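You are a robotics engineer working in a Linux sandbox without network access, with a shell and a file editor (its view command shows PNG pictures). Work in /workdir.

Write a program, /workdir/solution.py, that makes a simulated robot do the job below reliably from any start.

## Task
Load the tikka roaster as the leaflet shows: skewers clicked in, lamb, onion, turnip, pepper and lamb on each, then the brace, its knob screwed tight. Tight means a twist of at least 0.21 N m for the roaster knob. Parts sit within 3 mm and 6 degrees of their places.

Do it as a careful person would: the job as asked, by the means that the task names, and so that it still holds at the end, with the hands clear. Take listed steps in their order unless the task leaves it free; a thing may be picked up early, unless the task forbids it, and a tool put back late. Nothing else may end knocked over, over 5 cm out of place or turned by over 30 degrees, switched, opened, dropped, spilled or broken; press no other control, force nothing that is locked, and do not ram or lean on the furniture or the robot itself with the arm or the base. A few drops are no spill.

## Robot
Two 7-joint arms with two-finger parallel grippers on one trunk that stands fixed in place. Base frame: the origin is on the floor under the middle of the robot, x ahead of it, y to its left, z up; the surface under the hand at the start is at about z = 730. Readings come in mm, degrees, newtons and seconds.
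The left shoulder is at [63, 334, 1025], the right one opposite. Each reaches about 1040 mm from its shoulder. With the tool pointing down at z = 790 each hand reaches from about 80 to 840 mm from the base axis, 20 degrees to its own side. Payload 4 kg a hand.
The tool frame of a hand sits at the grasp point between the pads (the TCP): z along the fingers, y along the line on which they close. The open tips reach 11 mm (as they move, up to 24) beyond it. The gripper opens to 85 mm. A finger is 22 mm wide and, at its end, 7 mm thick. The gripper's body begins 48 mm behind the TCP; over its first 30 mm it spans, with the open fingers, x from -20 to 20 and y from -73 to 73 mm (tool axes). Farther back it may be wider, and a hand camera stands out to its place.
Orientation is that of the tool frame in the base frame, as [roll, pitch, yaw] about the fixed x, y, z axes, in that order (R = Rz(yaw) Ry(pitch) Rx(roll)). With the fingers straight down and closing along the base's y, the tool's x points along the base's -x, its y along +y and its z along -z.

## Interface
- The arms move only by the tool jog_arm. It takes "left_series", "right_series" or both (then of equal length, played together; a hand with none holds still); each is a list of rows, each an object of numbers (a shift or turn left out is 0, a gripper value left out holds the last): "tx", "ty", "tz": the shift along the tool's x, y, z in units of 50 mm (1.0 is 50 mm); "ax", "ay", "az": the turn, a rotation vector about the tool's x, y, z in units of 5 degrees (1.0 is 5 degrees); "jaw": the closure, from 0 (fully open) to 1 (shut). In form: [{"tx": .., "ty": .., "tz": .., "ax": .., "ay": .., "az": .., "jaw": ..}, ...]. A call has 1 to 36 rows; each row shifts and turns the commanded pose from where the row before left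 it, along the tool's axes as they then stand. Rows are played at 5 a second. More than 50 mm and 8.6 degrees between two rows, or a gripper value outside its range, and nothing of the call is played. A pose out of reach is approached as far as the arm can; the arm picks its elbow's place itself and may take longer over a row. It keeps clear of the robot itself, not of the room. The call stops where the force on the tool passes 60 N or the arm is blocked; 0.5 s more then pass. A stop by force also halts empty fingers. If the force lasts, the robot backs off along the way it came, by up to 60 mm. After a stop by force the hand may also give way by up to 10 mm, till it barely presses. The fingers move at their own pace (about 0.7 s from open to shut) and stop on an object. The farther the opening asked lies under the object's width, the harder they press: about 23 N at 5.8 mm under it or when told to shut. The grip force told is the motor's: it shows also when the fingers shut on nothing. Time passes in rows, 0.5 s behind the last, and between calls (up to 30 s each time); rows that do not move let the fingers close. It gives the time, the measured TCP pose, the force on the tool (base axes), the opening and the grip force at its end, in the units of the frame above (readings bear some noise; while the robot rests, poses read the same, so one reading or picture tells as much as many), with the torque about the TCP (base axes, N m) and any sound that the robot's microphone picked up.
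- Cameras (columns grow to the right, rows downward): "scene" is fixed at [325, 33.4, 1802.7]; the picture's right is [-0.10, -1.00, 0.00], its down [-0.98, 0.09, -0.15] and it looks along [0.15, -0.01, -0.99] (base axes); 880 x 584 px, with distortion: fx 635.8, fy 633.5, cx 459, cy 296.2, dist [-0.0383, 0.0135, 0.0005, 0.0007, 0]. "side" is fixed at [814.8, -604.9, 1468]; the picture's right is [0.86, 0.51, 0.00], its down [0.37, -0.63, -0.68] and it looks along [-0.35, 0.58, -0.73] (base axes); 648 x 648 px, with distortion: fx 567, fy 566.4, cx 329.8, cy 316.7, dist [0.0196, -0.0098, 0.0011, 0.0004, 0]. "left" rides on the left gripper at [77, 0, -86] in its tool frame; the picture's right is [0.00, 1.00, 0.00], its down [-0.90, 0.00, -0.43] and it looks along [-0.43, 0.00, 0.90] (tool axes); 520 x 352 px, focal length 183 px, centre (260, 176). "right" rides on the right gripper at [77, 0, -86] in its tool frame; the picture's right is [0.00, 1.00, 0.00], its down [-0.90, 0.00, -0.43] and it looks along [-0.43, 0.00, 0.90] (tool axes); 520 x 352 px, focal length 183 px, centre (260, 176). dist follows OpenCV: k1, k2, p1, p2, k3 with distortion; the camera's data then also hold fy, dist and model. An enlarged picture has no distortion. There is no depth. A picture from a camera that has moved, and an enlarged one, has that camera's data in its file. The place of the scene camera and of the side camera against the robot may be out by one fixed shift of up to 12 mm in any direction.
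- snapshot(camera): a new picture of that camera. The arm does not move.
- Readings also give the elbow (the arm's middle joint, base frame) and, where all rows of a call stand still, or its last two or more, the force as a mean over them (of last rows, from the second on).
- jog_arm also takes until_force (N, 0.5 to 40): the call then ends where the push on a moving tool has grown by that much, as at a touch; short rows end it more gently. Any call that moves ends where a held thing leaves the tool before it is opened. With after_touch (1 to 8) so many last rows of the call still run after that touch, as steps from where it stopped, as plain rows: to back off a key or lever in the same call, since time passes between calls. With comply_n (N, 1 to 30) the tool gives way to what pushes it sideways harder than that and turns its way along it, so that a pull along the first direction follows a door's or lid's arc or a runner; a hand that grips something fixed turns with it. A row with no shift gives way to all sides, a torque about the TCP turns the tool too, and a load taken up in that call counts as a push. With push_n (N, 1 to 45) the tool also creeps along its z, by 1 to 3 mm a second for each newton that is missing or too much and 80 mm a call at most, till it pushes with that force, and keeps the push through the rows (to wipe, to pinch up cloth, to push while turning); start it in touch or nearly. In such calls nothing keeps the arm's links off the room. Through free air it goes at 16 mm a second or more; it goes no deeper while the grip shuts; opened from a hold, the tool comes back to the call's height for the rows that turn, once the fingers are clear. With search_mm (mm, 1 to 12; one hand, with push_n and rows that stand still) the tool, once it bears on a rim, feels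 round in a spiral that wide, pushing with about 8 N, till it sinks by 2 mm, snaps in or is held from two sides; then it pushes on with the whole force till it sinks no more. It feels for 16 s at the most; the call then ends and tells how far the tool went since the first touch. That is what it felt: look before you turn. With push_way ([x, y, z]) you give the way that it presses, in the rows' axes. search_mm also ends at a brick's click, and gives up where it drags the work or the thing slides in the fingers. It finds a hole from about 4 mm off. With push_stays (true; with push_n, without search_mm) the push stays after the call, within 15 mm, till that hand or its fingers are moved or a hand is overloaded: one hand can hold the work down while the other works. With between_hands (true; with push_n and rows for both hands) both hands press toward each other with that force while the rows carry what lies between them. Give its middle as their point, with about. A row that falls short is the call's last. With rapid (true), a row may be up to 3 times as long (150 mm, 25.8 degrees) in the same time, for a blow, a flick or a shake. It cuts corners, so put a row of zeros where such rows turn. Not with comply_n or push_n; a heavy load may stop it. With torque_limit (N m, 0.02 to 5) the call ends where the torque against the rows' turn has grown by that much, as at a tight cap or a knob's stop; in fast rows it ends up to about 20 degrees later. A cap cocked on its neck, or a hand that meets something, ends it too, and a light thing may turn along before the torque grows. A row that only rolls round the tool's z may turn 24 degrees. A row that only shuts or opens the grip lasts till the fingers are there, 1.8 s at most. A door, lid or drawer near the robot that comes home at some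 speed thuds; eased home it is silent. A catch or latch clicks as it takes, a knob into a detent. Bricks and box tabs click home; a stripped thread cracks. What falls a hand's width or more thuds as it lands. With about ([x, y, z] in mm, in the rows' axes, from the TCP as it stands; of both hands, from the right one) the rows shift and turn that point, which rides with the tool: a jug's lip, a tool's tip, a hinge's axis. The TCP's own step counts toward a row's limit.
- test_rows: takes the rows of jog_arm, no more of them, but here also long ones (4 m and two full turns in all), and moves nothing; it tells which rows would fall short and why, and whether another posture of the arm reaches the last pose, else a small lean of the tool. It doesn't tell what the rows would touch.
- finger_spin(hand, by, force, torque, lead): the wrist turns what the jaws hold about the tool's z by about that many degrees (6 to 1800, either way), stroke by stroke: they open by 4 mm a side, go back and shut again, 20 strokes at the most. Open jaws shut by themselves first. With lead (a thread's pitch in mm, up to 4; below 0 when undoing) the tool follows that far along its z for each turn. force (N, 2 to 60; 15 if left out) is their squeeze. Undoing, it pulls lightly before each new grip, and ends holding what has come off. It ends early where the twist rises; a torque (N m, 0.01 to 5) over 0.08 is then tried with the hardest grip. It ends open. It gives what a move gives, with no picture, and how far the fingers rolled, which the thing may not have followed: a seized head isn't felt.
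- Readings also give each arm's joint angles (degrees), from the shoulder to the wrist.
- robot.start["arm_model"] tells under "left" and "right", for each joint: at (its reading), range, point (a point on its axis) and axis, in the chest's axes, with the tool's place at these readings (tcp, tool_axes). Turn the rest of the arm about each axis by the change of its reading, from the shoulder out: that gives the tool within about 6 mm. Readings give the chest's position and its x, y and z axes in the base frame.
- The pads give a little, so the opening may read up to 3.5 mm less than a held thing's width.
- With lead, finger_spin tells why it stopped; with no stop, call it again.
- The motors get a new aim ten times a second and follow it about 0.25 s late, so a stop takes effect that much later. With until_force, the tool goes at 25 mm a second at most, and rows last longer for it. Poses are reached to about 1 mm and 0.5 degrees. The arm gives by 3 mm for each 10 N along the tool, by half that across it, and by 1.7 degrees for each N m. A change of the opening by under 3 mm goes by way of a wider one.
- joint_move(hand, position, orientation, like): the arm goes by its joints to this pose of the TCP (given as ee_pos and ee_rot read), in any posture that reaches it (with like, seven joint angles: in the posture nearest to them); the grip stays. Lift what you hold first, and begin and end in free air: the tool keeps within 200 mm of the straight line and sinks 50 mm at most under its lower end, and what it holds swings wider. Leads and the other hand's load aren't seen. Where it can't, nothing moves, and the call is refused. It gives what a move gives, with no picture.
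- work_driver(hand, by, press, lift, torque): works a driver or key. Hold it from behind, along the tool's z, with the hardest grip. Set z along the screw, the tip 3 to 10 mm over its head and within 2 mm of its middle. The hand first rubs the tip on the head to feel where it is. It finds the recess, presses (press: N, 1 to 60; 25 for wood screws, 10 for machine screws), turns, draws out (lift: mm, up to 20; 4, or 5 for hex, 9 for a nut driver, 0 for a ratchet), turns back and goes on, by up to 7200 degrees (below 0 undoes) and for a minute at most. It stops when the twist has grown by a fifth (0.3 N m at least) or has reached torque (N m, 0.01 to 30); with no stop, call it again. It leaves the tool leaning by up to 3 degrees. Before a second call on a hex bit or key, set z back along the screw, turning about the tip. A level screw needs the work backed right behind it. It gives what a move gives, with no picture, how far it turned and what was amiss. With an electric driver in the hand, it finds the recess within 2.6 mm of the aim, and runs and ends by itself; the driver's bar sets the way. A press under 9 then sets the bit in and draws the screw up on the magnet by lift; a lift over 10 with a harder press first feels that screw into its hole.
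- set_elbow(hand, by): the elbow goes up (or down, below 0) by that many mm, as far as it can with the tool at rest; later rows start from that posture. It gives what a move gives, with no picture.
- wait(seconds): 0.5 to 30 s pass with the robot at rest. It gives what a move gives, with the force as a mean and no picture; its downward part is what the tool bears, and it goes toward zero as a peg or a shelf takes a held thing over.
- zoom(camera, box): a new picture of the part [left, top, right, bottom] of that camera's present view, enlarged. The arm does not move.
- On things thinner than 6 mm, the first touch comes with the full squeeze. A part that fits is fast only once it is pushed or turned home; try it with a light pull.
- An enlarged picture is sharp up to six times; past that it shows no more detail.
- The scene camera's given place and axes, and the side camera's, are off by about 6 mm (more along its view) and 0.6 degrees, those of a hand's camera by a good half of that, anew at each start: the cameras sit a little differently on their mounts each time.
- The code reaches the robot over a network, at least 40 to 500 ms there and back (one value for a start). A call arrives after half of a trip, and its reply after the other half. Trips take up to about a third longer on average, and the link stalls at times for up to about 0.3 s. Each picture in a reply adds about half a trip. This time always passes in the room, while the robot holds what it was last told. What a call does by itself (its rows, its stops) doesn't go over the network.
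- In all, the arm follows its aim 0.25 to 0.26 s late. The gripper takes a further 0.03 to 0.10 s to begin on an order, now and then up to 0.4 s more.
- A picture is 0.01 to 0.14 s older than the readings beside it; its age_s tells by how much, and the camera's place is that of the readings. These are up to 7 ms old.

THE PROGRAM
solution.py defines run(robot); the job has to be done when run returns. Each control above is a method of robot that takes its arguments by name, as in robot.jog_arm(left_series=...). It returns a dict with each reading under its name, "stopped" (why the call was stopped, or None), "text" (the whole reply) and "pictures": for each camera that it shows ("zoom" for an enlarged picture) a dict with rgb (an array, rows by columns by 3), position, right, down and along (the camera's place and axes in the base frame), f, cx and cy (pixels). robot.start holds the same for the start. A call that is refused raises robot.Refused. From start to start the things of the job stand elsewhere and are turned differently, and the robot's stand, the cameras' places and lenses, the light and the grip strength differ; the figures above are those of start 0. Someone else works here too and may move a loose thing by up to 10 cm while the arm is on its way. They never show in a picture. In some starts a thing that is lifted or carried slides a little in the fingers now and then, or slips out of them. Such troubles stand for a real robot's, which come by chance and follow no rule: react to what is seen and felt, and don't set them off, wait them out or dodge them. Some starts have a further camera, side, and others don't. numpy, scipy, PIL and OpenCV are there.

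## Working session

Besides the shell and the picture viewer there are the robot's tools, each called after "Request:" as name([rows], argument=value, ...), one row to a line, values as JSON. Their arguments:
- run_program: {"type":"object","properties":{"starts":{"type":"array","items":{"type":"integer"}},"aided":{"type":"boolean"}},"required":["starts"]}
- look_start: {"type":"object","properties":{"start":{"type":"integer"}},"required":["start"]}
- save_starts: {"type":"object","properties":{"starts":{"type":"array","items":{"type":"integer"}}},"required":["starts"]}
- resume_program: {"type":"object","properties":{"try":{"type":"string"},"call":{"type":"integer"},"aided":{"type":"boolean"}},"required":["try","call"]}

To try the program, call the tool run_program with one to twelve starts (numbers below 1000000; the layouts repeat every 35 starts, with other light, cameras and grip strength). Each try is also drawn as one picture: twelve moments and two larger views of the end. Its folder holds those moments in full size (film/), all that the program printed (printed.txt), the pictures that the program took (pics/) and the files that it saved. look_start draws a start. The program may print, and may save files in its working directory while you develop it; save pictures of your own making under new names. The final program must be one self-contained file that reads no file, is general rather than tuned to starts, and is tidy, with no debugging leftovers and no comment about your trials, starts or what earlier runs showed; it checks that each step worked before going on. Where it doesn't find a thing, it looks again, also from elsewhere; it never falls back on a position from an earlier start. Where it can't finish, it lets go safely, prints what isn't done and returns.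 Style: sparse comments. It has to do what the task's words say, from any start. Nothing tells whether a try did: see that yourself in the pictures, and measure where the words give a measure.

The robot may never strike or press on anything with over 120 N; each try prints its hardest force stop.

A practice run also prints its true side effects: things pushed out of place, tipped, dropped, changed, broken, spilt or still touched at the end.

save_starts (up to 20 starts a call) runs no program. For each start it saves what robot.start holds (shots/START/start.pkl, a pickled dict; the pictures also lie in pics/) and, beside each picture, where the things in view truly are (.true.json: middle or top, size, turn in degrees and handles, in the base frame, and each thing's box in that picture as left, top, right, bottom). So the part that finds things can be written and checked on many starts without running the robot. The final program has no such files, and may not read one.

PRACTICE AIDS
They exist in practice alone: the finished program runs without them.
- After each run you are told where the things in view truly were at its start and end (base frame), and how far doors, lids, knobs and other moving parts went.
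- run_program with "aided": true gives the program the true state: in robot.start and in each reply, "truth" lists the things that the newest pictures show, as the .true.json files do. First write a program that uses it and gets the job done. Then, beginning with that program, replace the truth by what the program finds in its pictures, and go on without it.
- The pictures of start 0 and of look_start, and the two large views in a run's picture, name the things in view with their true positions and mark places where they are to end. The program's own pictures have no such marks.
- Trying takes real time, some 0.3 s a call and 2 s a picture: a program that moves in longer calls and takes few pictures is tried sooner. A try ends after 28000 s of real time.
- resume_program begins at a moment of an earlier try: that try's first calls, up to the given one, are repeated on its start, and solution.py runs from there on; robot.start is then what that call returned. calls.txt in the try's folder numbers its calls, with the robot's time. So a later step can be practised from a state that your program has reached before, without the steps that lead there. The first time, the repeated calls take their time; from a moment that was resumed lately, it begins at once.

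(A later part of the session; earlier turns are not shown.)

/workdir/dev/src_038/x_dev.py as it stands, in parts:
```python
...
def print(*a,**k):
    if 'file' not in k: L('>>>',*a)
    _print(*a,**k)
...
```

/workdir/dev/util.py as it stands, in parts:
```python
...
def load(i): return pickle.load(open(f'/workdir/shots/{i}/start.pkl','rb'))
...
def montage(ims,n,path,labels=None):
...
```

View /workdir/v/c.png

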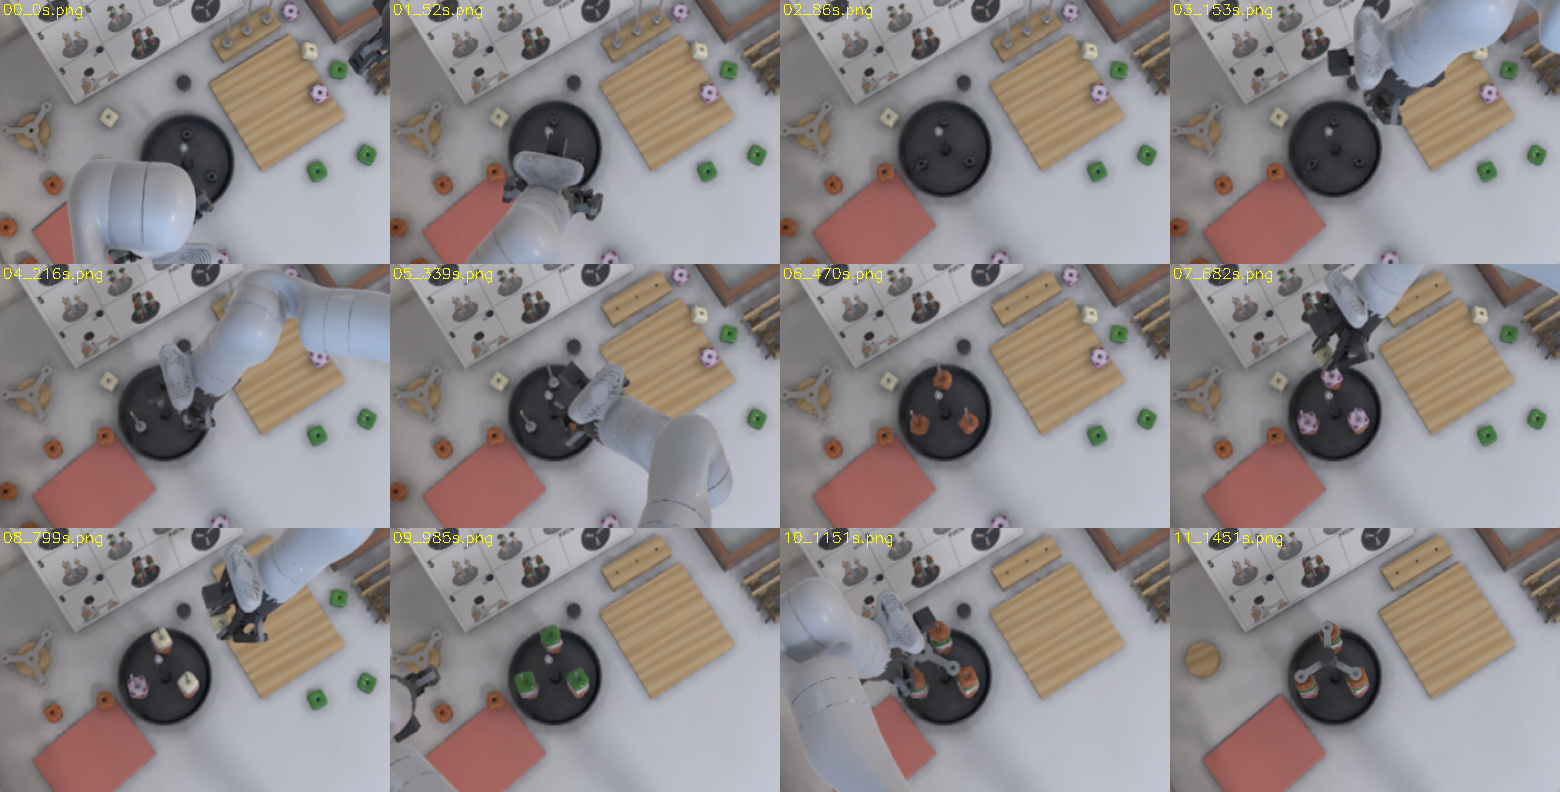

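```bash
cd /workdir/dev; python - <<'E'
import cv2,glob,os,json,numpy as np
from util import montage
ims=[]
for f in sorted(glob.glob('/workdir/runs/038_start1034/pics/*.png'))[:18]:
    j=json.load(open(f[:-4]+'.json'))
    print(os.path.basename(f), np.round(j.get('position'),0), np.round(j.get('along'),2))
    im=cv2.imread(f)[...,::-1]; im=np.uint8(255*(im/255.)**0.7); im=cv2.resize(im,(312,212),interpolation=cv2.INTER_AREA); cv2.putText(im,os.path.basename(f),(2,14),0,.5,(255,255,0)); ims.append(im)
montage(ims,5,'/workdir/v/d.png')
E
```

```text
000_left.png [ 352.  165. 1142.] [ 0.43  0.   -0.9 ]
000_right.png [ 401. -258. 1122.] [ 0.43  0.   -0.9 ]
000_scene.png [ 349.  128. 1809.] [ 0.2  -0.12 -0.97]
000_side.png [ 778. -599. 1520.] [-0.28  0.58 -0.77]
004_right.png [ 447. -129. 1096.] [-0.43 -0.   -0.9 ]
005_zoom.png [ 447. -129. 1096.] [-0.43 -0.   -0.9 ]
006_zoom.png [ 447. -129. 1096.] [-0.43 -0.   -0.9 ]
010_right.png [ 604. -129. 1121.] [-0.01 -0.   -1.  ]
011_zoom.png [ 604. -129. 1120.] [-0.01 -0.   -1.  ]
012_zoom.png [ 604. -129. 1120.] [-0.01 -0.   -1.  ]
019_left.png [ 446.  270. 1097.] [-0.44  0.   -0.9 ]
020_zoom.png [ 446.  270. 1097.] [-0.44  0.   -0.9 ]
021_zoom.png [ 446.  270. 1097.] [-0.44  0.   -0.9 ]
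025_left.png [ 602.  270. 1122.] [-0.01 -0.   -1.  ]
026_zoom.png [ 602.  270. 1122.] [-0.01 -0.   -1.  ]
027_zoom.png [ 602.  270. 1122.] [-0.01 -0.   -1.  ]
031_zoom.png [ 469.   20. 1058.] [-0.02  0.35 -0.94]
035_zoom.png [ 549.  215. 1080.] [ 0.08 -0.14 -0.99]
```

View /workdir/v/d.png

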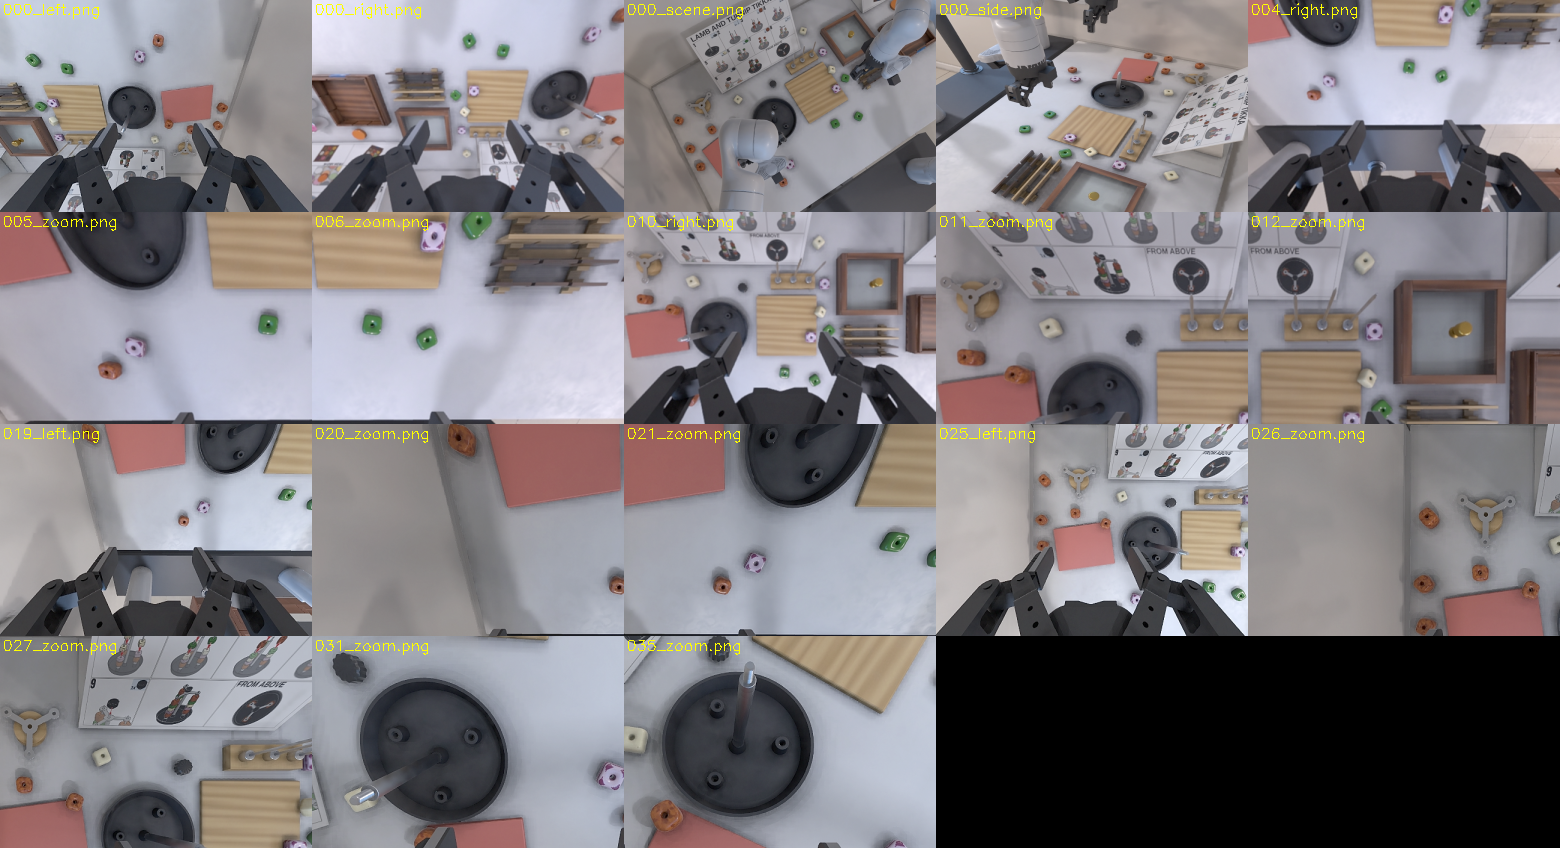

